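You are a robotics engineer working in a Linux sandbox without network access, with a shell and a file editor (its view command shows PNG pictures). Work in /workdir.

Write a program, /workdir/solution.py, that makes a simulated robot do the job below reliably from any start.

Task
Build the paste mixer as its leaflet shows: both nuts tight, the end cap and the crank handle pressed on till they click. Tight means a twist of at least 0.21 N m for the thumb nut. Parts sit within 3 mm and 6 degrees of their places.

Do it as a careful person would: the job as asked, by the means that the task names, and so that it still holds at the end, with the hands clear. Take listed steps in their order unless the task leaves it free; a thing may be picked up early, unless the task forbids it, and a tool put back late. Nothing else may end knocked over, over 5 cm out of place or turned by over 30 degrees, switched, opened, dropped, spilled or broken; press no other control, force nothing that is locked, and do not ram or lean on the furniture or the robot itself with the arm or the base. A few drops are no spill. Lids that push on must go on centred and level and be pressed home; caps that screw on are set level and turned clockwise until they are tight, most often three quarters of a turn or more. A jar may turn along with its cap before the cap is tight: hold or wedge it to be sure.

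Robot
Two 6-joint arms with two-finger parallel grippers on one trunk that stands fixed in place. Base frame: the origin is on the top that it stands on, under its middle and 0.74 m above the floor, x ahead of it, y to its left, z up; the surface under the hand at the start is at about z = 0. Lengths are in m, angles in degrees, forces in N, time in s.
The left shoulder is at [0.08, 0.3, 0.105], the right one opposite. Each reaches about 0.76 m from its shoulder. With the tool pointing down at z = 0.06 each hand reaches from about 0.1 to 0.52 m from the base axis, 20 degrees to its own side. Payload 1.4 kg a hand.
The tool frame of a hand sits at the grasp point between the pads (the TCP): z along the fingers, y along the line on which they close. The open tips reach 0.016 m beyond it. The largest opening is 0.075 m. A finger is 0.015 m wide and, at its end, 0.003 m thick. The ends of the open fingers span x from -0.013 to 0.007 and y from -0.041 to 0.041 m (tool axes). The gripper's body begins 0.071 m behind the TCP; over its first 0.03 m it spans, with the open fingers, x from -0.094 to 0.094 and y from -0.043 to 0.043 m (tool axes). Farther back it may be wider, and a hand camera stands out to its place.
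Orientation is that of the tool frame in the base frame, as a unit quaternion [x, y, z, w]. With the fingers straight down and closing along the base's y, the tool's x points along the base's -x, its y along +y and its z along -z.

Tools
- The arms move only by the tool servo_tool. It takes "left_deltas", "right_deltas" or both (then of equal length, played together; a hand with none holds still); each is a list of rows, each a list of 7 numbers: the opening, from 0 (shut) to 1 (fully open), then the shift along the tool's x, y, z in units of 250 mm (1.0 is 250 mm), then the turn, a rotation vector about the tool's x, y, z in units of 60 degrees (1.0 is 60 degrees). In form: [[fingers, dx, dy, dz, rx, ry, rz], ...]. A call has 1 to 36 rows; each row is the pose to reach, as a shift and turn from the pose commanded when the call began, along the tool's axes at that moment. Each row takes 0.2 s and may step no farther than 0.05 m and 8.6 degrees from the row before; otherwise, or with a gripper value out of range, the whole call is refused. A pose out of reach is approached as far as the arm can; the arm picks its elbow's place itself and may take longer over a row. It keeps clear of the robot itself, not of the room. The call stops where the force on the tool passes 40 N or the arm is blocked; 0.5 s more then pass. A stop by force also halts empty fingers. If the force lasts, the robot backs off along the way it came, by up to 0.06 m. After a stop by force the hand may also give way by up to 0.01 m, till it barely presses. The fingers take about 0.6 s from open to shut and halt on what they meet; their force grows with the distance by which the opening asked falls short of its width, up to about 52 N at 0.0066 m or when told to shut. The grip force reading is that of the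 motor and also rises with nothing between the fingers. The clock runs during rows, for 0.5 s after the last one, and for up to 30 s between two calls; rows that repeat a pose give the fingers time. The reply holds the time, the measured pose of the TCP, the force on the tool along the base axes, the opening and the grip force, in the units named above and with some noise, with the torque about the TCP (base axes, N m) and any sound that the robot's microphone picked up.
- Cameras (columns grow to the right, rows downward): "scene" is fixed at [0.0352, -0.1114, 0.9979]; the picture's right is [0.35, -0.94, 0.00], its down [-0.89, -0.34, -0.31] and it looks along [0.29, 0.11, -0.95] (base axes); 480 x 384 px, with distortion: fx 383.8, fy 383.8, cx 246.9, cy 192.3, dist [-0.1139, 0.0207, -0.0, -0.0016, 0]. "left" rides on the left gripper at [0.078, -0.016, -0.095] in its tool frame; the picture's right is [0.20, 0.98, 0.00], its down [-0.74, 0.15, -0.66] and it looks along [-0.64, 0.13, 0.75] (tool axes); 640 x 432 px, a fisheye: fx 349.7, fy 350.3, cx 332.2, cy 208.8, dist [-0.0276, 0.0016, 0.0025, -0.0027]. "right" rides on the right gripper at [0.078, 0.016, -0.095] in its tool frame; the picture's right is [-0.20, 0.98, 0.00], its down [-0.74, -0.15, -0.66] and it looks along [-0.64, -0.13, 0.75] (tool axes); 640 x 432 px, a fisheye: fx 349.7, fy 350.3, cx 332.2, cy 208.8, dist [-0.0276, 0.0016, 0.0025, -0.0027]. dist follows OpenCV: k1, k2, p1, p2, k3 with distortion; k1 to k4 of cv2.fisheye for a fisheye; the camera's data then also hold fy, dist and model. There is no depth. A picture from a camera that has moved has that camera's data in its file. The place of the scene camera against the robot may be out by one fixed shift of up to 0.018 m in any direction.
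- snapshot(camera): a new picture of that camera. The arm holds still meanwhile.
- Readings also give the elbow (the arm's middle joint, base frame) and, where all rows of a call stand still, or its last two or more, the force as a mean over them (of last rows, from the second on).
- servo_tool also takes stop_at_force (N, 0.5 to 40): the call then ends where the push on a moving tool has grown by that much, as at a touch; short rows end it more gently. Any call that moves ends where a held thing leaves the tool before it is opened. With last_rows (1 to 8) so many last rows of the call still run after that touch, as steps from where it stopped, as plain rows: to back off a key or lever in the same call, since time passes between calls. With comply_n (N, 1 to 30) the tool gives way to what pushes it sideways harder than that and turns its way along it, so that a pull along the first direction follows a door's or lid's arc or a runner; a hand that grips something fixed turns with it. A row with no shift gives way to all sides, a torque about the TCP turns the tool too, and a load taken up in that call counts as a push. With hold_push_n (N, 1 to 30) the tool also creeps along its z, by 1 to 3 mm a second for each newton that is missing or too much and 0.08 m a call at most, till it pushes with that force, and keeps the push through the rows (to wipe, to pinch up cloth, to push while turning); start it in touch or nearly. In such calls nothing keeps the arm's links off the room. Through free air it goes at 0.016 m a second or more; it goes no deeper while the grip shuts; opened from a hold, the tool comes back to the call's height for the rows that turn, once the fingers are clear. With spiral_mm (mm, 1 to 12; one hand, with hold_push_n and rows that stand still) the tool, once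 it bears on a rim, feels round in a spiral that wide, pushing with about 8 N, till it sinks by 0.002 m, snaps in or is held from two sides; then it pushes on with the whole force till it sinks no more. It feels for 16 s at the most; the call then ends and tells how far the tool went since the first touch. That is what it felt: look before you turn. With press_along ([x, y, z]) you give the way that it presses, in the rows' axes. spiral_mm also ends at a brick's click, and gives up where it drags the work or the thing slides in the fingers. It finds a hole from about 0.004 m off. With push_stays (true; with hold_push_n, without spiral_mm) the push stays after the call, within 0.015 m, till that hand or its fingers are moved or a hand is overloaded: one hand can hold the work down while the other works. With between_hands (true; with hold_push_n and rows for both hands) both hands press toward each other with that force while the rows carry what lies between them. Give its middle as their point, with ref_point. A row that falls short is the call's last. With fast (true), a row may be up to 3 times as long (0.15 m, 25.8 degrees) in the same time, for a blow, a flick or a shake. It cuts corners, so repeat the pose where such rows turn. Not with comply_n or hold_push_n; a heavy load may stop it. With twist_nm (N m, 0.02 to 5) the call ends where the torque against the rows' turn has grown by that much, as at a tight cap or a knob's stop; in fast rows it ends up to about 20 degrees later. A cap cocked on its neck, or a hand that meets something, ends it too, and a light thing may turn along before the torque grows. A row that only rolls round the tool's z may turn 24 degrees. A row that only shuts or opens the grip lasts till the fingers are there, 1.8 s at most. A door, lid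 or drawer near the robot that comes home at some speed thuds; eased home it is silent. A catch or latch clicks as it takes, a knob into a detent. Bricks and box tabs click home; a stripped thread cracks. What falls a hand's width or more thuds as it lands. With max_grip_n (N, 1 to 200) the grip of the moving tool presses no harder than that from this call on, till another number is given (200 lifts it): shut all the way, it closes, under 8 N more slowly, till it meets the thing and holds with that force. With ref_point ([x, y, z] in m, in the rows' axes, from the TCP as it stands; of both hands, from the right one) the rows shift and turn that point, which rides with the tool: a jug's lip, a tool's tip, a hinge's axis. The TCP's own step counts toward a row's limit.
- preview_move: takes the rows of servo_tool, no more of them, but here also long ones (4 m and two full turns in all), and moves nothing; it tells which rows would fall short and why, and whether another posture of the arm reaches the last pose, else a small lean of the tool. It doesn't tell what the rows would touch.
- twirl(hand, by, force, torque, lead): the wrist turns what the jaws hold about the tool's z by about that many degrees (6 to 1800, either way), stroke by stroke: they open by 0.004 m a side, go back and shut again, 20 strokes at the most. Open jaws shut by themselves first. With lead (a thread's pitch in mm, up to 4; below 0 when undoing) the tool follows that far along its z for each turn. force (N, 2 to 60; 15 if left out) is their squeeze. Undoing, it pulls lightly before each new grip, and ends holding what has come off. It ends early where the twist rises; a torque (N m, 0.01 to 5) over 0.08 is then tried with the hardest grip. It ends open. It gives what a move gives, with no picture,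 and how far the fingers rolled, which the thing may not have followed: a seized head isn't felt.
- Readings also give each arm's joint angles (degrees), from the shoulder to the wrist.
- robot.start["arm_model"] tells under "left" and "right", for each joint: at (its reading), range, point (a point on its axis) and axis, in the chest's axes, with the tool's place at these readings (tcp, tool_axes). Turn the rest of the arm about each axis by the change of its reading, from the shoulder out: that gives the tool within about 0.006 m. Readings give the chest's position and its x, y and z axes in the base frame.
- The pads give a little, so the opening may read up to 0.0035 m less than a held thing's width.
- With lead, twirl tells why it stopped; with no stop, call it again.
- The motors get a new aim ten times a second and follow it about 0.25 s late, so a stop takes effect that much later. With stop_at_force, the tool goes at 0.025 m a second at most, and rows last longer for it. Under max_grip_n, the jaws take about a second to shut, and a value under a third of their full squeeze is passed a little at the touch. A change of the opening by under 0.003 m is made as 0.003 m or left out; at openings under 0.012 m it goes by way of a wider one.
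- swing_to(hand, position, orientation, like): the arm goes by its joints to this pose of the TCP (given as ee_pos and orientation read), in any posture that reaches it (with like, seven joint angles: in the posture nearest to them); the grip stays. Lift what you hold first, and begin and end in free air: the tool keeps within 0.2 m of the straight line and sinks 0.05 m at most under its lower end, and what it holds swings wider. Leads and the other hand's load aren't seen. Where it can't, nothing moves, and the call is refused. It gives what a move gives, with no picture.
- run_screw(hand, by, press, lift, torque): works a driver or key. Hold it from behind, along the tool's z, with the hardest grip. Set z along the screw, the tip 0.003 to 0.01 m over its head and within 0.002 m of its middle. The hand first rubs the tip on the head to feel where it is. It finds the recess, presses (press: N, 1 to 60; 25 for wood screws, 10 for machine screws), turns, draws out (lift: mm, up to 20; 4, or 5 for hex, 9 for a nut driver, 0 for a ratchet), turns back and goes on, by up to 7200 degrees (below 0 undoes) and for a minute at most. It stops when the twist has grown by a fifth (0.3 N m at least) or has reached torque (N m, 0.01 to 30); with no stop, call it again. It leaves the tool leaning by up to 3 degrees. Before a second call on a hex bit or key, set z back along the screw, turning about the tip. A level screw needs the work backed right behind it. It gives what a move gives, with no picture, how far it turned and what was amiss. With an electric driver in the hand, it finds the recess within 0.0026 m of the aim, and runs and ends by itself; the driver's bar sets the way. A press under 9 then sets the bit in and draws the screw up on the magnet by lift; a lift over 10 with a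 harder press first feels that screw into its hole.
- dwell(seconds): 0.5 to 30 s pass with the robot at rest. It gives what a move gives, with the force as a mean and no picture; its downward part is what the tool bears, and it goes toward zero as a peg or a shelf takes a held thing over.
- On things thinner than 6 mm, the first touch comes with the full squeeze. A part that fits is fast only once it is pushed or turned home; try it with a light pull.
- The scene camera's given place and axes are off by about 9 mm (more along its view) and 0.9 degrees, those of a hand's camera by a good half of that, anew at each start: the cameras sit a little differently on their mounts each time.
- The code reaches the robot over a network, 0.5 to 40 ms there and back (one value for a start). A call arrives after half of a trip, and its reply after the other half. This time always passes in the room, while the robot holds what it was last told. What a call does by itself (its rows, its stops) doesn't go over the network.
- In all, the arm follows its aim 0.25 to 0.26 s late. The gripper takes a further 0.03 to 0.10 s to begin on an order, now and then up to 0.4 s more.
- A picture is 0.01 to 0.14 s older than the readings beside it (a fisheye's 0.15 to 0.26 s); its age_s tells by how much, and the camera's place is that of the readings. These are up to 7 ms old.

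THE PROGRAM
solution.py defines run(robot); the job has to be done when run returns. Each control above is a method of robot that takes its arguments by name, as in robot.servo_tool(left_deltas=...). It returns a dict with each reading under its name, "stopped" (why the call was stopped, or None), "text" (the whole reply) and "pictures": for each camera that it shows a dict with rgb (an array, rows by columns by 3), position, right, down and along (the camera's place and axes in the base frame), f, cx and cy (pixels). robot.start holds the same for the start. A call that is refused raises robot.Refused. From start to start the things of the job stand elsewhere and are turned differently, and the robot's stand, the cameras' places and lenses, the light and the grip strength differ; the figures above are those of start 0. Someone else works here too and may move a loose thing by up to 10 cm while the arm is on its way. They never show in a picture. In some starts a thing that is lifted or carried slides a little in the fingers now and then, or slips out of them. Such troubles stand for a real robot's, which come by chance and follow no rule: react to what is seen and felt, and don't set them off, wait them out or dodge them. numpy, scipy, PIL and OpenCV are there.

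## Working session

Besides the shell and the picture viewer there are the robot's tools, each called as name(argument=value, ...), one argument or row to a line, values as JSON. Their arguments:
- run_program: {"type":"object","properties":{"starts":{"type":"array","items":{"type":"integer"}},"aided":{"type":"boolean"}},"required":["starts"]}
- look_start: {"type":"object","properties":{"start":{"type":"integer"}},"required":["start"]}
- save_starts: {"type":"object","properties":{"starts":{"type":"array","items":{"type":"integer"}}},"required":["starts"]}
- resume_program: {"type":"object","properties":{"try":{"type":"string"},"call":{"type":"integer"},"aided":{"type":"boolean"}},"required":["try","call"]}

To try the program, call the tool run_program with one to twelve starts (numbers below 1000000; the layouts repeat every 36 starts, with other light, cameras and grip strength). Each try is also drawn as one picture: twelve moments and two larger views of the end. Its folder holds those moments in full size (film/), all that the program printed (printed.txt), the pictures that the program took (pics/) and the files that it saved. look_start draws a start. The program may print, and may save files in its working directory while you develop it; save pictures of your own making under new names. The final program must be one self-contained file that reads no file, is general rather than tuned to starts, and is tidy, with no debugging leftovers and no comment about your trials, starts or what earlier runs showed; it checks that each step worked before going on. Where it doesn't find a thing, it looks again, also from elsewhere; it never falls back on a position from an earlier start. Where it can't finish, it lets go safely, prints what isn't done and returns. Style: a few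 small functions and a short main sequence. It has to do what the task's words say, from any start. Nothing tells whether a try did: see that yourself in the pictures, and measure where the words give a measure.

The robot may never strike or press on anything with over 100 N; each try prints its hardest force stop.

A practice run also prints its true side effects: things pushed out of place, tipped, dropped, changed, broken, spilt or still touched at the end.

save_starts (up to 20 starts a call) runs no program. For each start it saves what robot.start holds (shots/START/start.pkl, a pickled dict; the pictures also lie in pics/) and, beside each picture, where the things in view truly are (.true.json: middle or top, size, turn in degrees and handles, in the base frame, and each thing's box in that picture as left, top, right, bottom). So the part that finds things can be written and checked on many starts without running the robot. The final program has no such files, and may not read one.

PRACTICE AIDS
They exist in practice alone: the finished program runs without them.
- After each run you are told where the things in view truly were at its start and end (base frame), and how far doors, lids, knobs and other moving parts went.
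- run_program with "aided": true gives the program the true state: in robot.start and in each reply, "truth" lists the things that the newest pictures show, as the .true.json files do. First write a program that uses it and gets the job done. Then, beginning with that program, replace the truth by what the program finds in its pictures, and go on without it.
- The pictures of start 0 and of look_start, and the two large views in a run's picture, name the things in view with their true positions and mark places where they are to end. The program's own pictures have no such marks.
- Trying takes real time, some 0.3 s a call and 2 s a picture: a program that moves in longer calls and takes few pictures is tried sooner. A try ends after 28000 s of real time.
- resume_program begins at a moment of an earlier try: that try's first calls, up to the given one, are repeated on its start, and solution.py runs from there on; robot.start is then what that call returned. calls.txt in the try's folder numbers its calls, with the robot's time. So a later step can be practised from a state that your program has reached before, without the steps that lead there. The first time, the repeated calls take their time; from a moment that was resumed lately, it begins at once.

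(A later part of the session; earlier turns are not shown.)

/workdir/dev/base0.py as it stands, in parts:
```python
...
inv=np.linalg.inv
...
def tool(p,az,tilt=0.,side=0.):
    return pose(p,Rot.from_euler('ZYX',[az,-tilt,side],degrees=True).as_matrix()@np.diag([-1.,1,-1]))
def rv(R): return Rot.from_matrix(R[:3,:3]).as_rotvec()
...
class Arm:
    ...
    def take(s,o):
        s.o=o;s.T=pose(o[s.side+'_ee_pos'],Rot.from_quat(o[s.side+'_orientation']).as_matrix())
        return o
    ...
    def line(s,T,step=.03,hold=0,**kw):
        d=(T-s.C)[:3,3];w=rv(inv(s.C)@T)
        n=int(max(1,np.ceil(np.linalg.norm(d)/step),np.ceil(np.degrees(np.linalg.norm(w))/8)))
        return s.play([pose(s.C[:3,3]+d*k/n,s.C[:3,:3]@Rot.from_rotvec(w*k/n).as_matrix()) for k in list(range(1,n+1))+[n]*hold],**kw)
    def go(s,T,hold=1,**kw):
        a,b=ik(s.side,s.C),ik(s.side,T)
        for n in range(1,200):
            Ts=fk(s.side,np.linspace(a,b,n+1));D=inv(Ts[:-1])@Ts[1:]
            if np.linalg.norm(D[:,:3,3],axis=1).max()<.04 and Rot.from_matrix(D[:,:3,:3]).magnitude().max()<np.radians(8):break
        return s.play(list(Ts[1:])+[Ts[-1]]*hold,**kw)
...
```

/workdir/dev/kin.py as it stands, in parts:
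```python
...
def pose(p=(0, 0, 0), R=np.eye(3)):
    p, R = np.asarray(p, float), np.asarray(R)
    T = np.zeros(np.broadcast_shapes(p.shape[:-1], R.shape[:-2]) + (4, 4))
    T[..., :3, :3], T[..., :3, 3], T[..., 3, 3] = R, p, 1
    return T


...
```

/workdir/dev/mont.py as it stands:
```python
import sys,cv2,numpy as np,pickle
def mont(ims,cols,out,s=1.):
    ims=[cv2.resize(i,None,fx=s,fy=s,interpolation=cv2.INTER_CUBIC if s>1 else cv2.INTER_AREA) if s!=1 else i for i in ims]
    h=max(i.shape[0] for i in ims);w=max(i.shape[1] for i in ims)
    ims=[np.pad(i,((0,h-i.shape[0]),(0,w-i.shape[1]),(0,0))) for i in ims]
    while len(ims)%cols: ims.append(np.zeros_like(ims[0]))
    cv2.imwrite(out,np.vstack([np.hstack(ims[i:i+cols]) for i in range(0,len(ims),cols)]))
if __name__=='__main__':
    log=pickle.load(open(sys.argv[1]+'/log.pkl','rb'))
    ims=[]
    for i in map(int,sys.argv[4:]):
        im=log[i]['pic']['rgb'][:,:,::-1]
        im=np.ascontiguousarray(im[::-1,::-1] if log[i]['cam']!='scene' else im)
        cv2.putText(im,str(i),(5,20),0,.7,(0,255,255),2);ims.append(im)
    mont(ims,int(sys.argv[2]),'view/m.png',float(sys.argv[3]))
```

View /workdir/view/m.png

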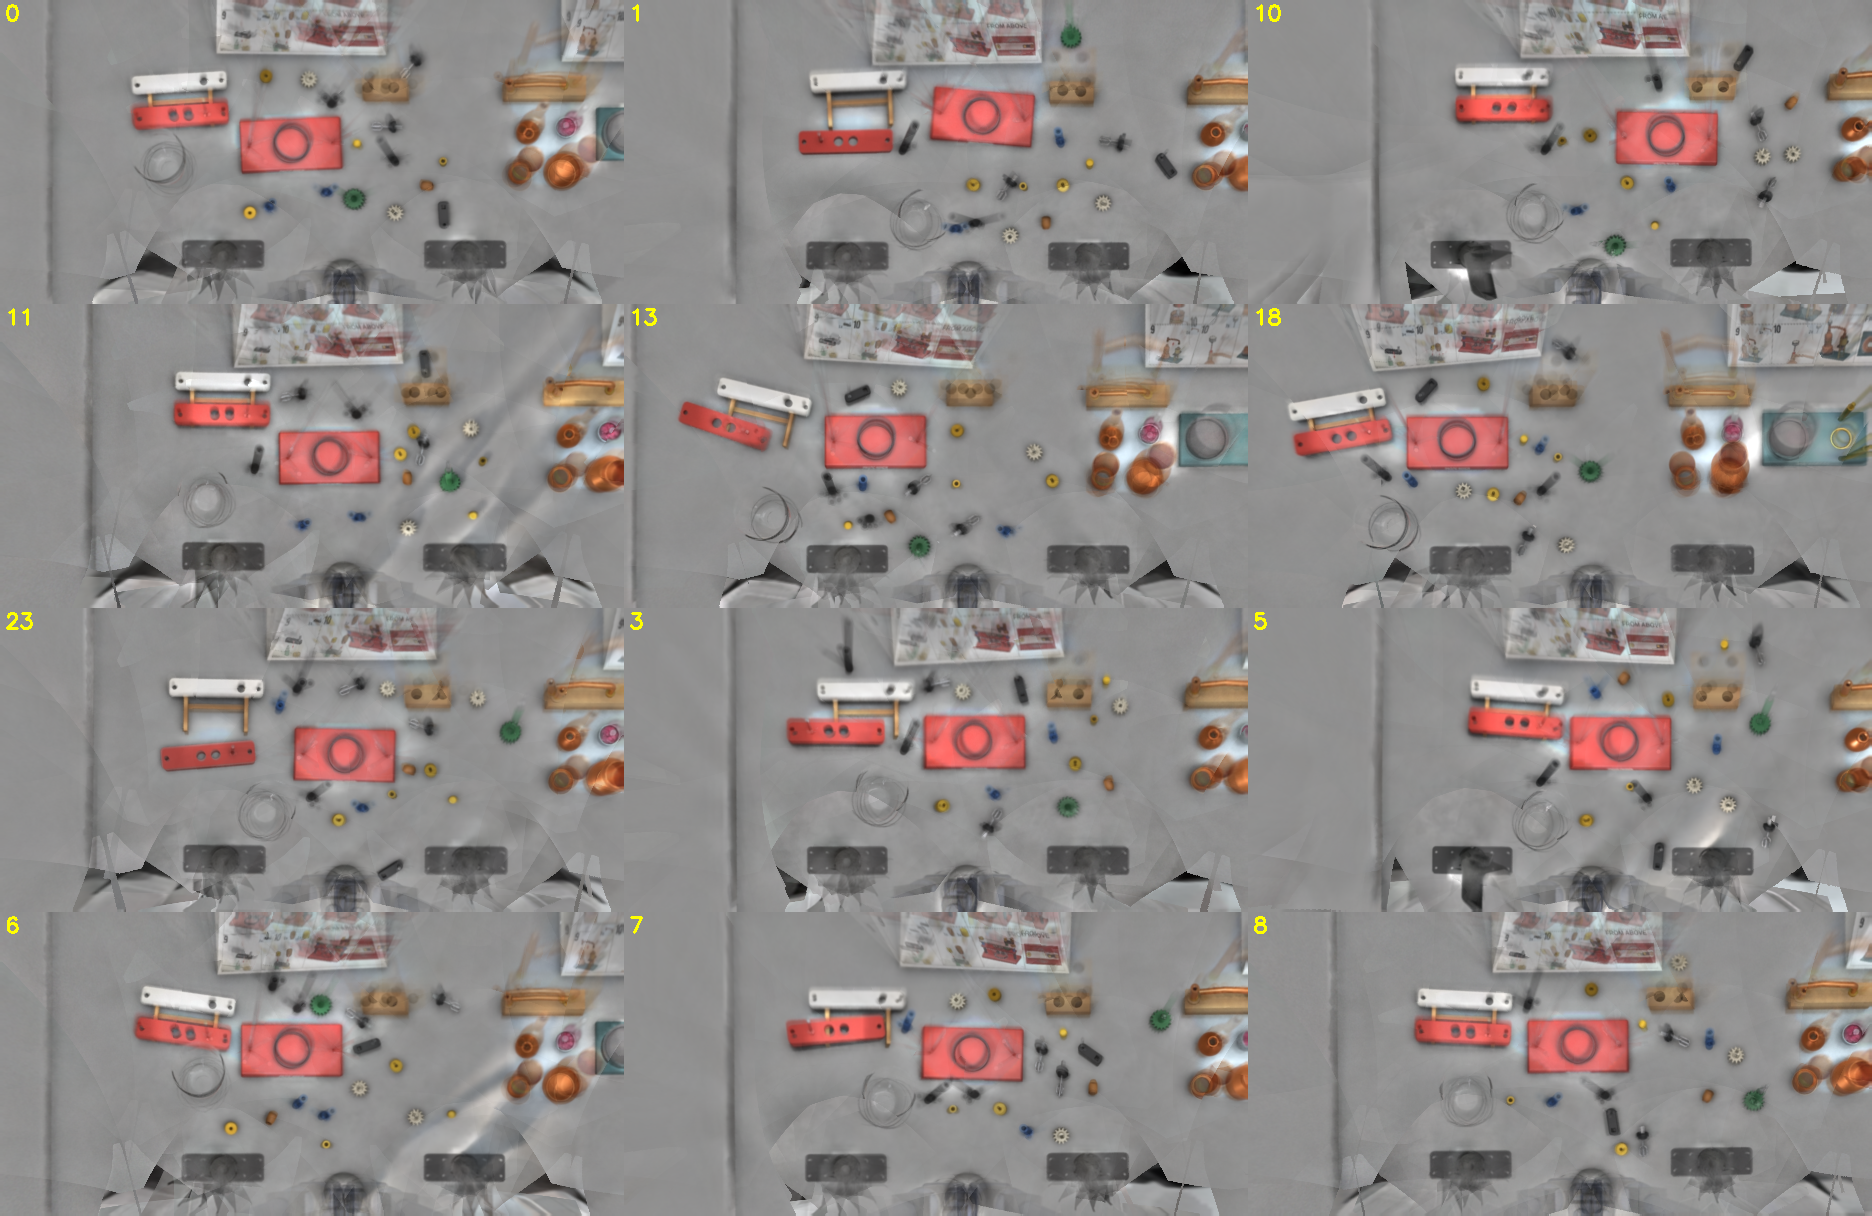

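```bash
cd /workdir
cat > dev/e5.py <<'E'
def main(robot):
    L=Arm(robot,'left');L.grip=0
    L.go(tool([.39,.3,.22],0,28),say=False);P=lambda z,dx=0,dy=0:tool([.32+dx,.5+dy,z],37,25)
    L.go(P(.15),say=False);L.line(P(.04))
    def txt(o):print({k:v for k,v in o.items() if k!='pictures' and k!='text' and k!='truth' and 'right' not in k and 'chest' not in k and 'joint' not in k and 'elbow' not in k})
    for G in (P(.04),P(.04,.001),P(.04,.001,.001)):
        print('settle')
        for k in range(5):
            e=lg_(inv(L.T)@G);L.line(L.C@pose(e[:3]*.8,Rot.from_rotvec(e[3:]*.8).as_matrix()),say=False);print('  ',(L.T-G)[:3,3]*1e3,np.degrees(rv(inv(G)@L.T)),'cmd',(L.C-G)[:3,3]*1e3,np.degrees(rv(inv(G)@L.C)))
    print('rest')
    for k in range(4):L.take(robot.dwell(seconds=.7));print('  ',(L.T-G)[:3,3]*1e3,np.degrees(rv(inv(G)@L.T)))
    print('press')
    for z in (.035,.03,.026,.022,.018,.014,.01,.005,0,-.01,-.02):L.line(P(z),hold=2)
    L.line(P(.04))
    for f in (3,6):
        print('stop',f);txt(L.line(P(-.01),step=.004,stop_at_force=f));L.C=L.T.copy();L.line(L.C,hold=1);L.line(P(.04))
    print('hold');L.line(P(.025));txt(L.line(L.C,hold=10,hold_push_n=8));L.C=L.T.copy();L.line(L.C,hold=1);L.line(P(.04))
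    print('spiral');L.line(P(.025));txt(L.line(L.C,hold=10,hold_push_n=8,spiral_mm=3));L.C=L.T.copy();L.line(L.C,hold=1);L.line(P(.04))
def lg_(T): return np.r_[T[:3,3],rv(T)]
E
cat dev/kin.py dev/base0.py dev/e5.py > solution.py
```

```text
(no output)
```

run_program(
  starts=[8],
  aided=true,
)

```text
start 8: the program ran to its end; ended at 67 s after 48 calls; force stops 0; side effects: none; picture: runs/007_start8/film.png
truly, at the start (base frame, m): mixer base middle [0.355, 0.03, 0.066], turned -90.0 degrees; mixer bowl middle [0.224, 0.305, 0.024], turned 85.0 degrees; gear deck middle [0.39, 0.315, 0.025], turned -93.0 degrees; gear cover middle [0.471, 0.31, 0.015], turned -93.0 degrees; long sleeve middle [0.46, 0.154, 0.028], turned -96.0 degrees; short sleeve middle [0.218, 0.095, 0.015], turned -10.0 degrees; beater middle [0.372, -0.212, 0.013], turned 158.0 degrees; small gear middle [0.329, -0.364, 0.01], turned 64.0 degrees; long sleeve middle [0.232, -0.036, 0.028], turned 10.0 degrees; short sleeve middle [0.362, -0.298, 0.015], turned 57.0 degrees; beater middle [0.117, -0.129, 0.013], turned 93.0 degrees; small gear middle [0.561, -0.223, 0.01], turned 59.0 degrees; bush middle [0.223, 0.199, 0.004], turned -11.0 degrees; drive gear middle [0.214, -0.406, 0.035], turned -122.0 degrees; crank arm middle [0.166, -0.053, 0.015], turned 8.0 degrees; thumb nut middle [0.496, -0.005, 0.007], turned -20.0 degrees
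truly, at the end (base frame, m): mixer base middle [0.355, 0.03, 0.066], turned -90.0 degrees; mixer bowl middle [0.224, 0.305, 0.024], turned 85.0 degrees; gear deck middle [0.39, 0.315, 0.025], turned -93.0 degrees; gear cover middle [0.471, 0.31, 0.015], turned -93.0 degrees; long sleeve middle [0.46, 0.154, 0.028], turned -96.0 degrees; short sleeve middle [0.218, 0.095, 0.015], turned -10.0 degrees; beater middle [0.372, -0.212, 0.013], turned 158.0 degrees; small gear middle [0.329, -0.364, 0.01], turned 64.0 degrees; long sleeve middle [0.232, -0.036, 0.028], turned 10.0 degrees; short sleeve middle [0.362, -0.298, 0.015], turned 57.0 degrees; beater middle [0.117, -0.129, 0.013], turned 93.0 degrees; small gear middle [0.561, -0.223, 0.01], turned 59.0 degrees; bush middle [0.223, 0.199, 0.004], turned -11.0 degrees; drive gear middle [0.214, -0.406, 0.035], turned -122.0 degrees; crank arm middle [0.166, -0.053, 0.015], turned 8.0 degrees; thumb nut middle [0.496, -0.005, 0.007], turned -20.0 degrees
```

```bash
cd /workdir && cat $(ls -d runs/* | tail -1)/out.txt | sed 's/  */ /g'
```

```text
l [320. 500. 40.] err [0.1 1.4 1.2] dq [ 0.14 -0.01 -0.25 0.12 -0.09 -0.01] [0.2, 0.4, 1.6] 
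settle
 [ 0.2 0.2 -0.5] [-0.15 -0.14 -0.13] cmd [-0.08 -1.12 -0.96] [0.12 0.11 0.11]
 [ 0.2 0.2 -0.4] [ 0.06 -0.11 0.3 ] cmd [-0.24 -1.28 -0.56] [0.24 0.22 0.21]
 [-0.5 -1. -0.4] [0.18 0.21 0.2 ] cmd [-0.4 -1.44 -0.23] [ 0.19 0.31 -0.03]
 [-0.6 -0.6 0. ] [-0.03 0.15 -0.27] cmd [-0.01 -0.64 0.08] [ 0.04 0.14 -0.19]
 [-0.8 -0.3 -0.6] [0.13 0.32 0.1 ] cmd [ 0.47 -0.16 0.08] [0.07 0.02 0.03]
settle
 [ 0.3 0.7 -0.1] [ 0.08 -0.31 0.07] cmd [0.91 0.08 0.57] [-0.03 -0.24 -0.05]
 [ 0.8 -0.4 0.9] [-0.13 0.1 0.27] cmd [ 0.67 -0.48 0.65] [-0.1 0.01 -0.11]
 [0.9 0.1 0.4] [-0.18 -0.03 -0.13] cmd [ 0.03 -0.16 -0.07] [ 0.01 -0.07 -0.33]
 [ 0.3 0.1 -1. ] [-0.03 -0.2 -0.27] cmd [-0.68 -0.24 -0.39] [ 0.16 -0.05 -0.23]
 [-1.1 -0.1 -1. ] [0.05 0.18 0.12] cmd [-0.92 -0.32 0.41] [ 0.18 0.11 -0.01]
settle
 [-0.8 -1. 0. ] [0.05 0.18 0.12] cmd [-0.05 -0.44 1.21] [ 0.14 -0.03 -0.11]
 [ 0. -0.3 0.5] [0.08 0.05 0.07] cmd [0.59 0.36 1.21] [ 0.09 -0.18 -0.2 ]
 [ 0.5 -0.2 1. ] [ 0.01 -0.09 0.09] cmd [0.59 0.6 0.81] [ 0.03 -0.21 -0.26]
 [0.1 0.8 1.2] [-0.05 0.02 -0.01] cmd [0.19 0.76 0.01] [ 0.02 -0.14 -0.33]
 [0.8 0.4 1.2] [ 0.01 -0.09 0.09] cmd [ 0.12 0.12 -0.95] [ 0.06 -0.16 -0.33]
rest
 [0.6 0.6 1.3] [-0.01 -0.09 -0.02]
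 [0.6 0.6 1.3] [-0.01 -0.09 -0.02]
 [0.6 0.6 1.3] [-0.01 -0.09 -0.02]
 [0.6 0.6 1.3] [-0.01 -0.09 -0.02]
press
l [320. 500. 35.] err [0.1 0.5 1.7] dq [ 0.04 -0.05 -0.37 0.44 -0.03 0.03] [-0.5, 0.9, 1.1] 
l [320. 500. 30.] err [0.8 0.9 2.9] dq [ 0.06 -0.17 -0.48 0.46 0.07 0.13] [-0.5, 0.6, 0.3] 
l [320. 500. 26.] err [-0.1 0.3 1.7] dq [ 0.05 -0.21 -0.17 0.29 0.03 0.14] [-0.2, 0.3, 0.6] 
l [320. 500. 22.] err [-0.1 1.5 1.8] dq [ 0.19 -0.18 -0.19 0.14 0.03 0.28] [-0.8, 0.0, -0.3] 
l [320. 500. 18.] err [0. 1.4 2.3] dq [ 0.17 -0.24 -0.26 0.26 0.01 0.26] [0.4, 0.3, 0.2] 
l [320. 500. 14.] err [-0.4 1.3 2.2] dq [ 0.18 -0.23 -0.28 0.39 -0.04 0.17] [0.0, 0.0, 1.2] 
l [320. 500. 10.] err [-0.2 0.9 6. ] dq [ 0.09 -0.68 -0.76 1.31 -0.05 0.2 ] [-0.4, -0.2, 6.3] 
l [320. 500. 5.] err [-0.4 1.1 10.8] dq [ 0.19 -1.42 -1.12 2.17 0.05 0.23] [-2.6, -0.6, 9.0] 
l [320. 500. 0.] err [-0.3 1.1 15.4] dq [ 0.18 -1.97 -1.71 3.31 0.05 0.22] [-2.5, -2.2, 13.2] 
l [320. 500. -10.] err [-0.7 1.5 24.9] dq [ 0.25 -3.6 -2.26 4.97 0.01 0.27] [-6.0, -5.4, 20.6] 
l [320. 500. -20.] err [-1. 0.4 31.9] dq [ 0.12 -4.84 -2.76 6.72 -0.05 0.15] [-9.6, -5.5, 25.2] 
l [320. 500. 40.] err [-2.2 0.1 -4.6] dq [ 0.26 0.55 0.38 -0.28 0.1 0.26] [0.0, -0.7, -2.4] 
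stop 3
l [320. 500. -10.] err [ 0.4 2.2 44.7] dq [ 0.28 -4.69 -6.28 10.89 0.11 0.24] [3.9, 1.8, -0.7] stopped in row 4 (left hand): the force on the tool changed by as much as was asked; the commanded pose now lies on the row's line, as far along as the tool got 
{'stopped': "stopped in row 4 (left hand): the force on the tool changed by as much as was asked; the commanded pose now lies on the row's line, as far along as the tool got", 't': 35.9, 'left_ee_pos': [0.3204, 0.5022, 0.0347], 'left_orientation': [-0.31, 0.926, 0.069, 0.206], 'left_force': [3.9, 1.8, -0.7], 'left_moment': [0.01, 0.03, 0.06], 'left_grip_width': 0.0, 'left_grip_force': 38.7, 'stopped in row 4 (left hand)': "the force on the tool changed by as much as was asked; the commanded pose now lies on the row's line, as far along as the tool got"}
l [320.4 502.2 34.7] err [ 0.3 -0.5 -0.2] dq [-0.17 -0.03 0.09 -0.1 -0.18 -0.13] [0.4, 0.9, 0.0] 
l [320. 500. 40.] err [-1.6 -0.9 -2.9] dq [-0.02 0.06 0.59 -0.39 -0.1 0.13] [0.7, 0.8, -3.1] 
stop 6
l [320. 500. -10.] err [-1.4 -1.9 26.3] dq [-0.09 -3.61 -2.87 6.53 0.04 -0.01] [0.9, 0.4, 0.4] stopped in row 9 (left hand): the force on the tool changed by as much as was asked; the commanded pose now lies on the row's line, as far along as the tool got 
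{'stopped': "stopped in row 9 (left hand): the force on the tool changed by as much as was asked; the commanded pose now lies on the row's line, as far along as the tool got", 't': 39.9, 'left_ee_pos': [0.3186, 0.4981, 0.0163], 'left_orientation': [-0.309, 0.926, 0.068, 0.205], 'left_force': [0.9, 0.4, 0.4], 'left_moment': [-0.02, 0.06, 0.0], 'left_grip_width': 0.0, 'left_grip_force': 38.4, 'stopped in row 9 (left hand)': "the force on the tool changed by as much as was asked; the commanded pose now lies on the row's line, as far along as the tool got"}
l [318.6 498.1 16.3] err [0. 0. 0.] dq [0. 0. 0. 0. 0. 0.] [-0.2, 0.7, 0.4] 
l [320. 500. 40.] err [-0.6 -0.2 -3.1] dq [ 0.06 0.27 0.44 -0.54 0.05 0.03] [-0.6, 0.0, -1.1] 
hold
l [320. 500. 25.] err [0.7 0.6 0.7] dq [ 0.03 -0.04 -0.08 -0.1 0.03 -0.03] [0.1, 0.2, 0.8] 
l [320. 500. 25.] err [ 4.2 3.4 -9.3] dq [ 0.04 1.93 0.3 -2.44 0.04 -0.02] [-5.1, -4.1, 8.4] 
{'stopped': None, 't': 45.1, 'left_ee_pos': [0.3242, 0.5034, 0.0157], 'left_orientation': [-0.31, 0.925, 0.069, 0.207], 'left_force': [-5.1, -4.1, 8.4], 'left_mean force': [-3.4, -2.6, 6.43], 'left_moment': [-0.01, -0.07, -0.01], 'left_grip_width': 0.0, 'left_grip_force': 38.7}
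l [324.2 503.4 15.7] err [0. 0. 0.] dq [ 0. 0. 0. 0. -0. 0.] [-5.1, -3.3, 9.4] 
l [320. 500. 40.] err [ 1.2 0. -15.8] dq [-0.26 2.56 0.84 -2.22 -0.27 -0.03] [0.5, 0.8, -1.1] 
spiral
l [320. 500. 25.] err [ 5.1 2. -9.1] dq [-0.36 1.93 0.22 -2.29 -0.22 -0.11] [0.3, 1.3, 2.4] 
l [320. 500. 25.] err [ 4.2 3.2 -9.4] dq [ 0.17 1.27 1.3 -3.66 0.56 0.8 ] [-0.6, -1.7, 11.1] 
{'stopped': None, 't': 64.9, 'left_ee_pos': [0.3242, 0.5032, 0.0156], 'left_orientation': [-0.303, 0.926, 0.069, 0.215], 'left_force': [-0.6, -1.7, 11.1], 'left_mean force': [-3.72, -2.81, 10.49], 'left_moment': [-0.13, 0.06, 0.04], 'left_grip_width': 0.0, 'left_grip_force': 38.4, 'the left tool went since the first touch': [0.0001, 0.0002, 0.0]}
l [324.2 503.2 15.6] err [-0.3 0.4 -0.1] dq [ 0.04 -0.02 0.06 -0.09 -0.15 -0.19] [-2.9, -1.9, 11.6] 
l [320. 500. 40.] err [ -7. -3. -19.4] dq [ 0.32 1.79 2.41 -2.21 -0.07 -0.16] [0.0, -0.6, -4.1] 
```

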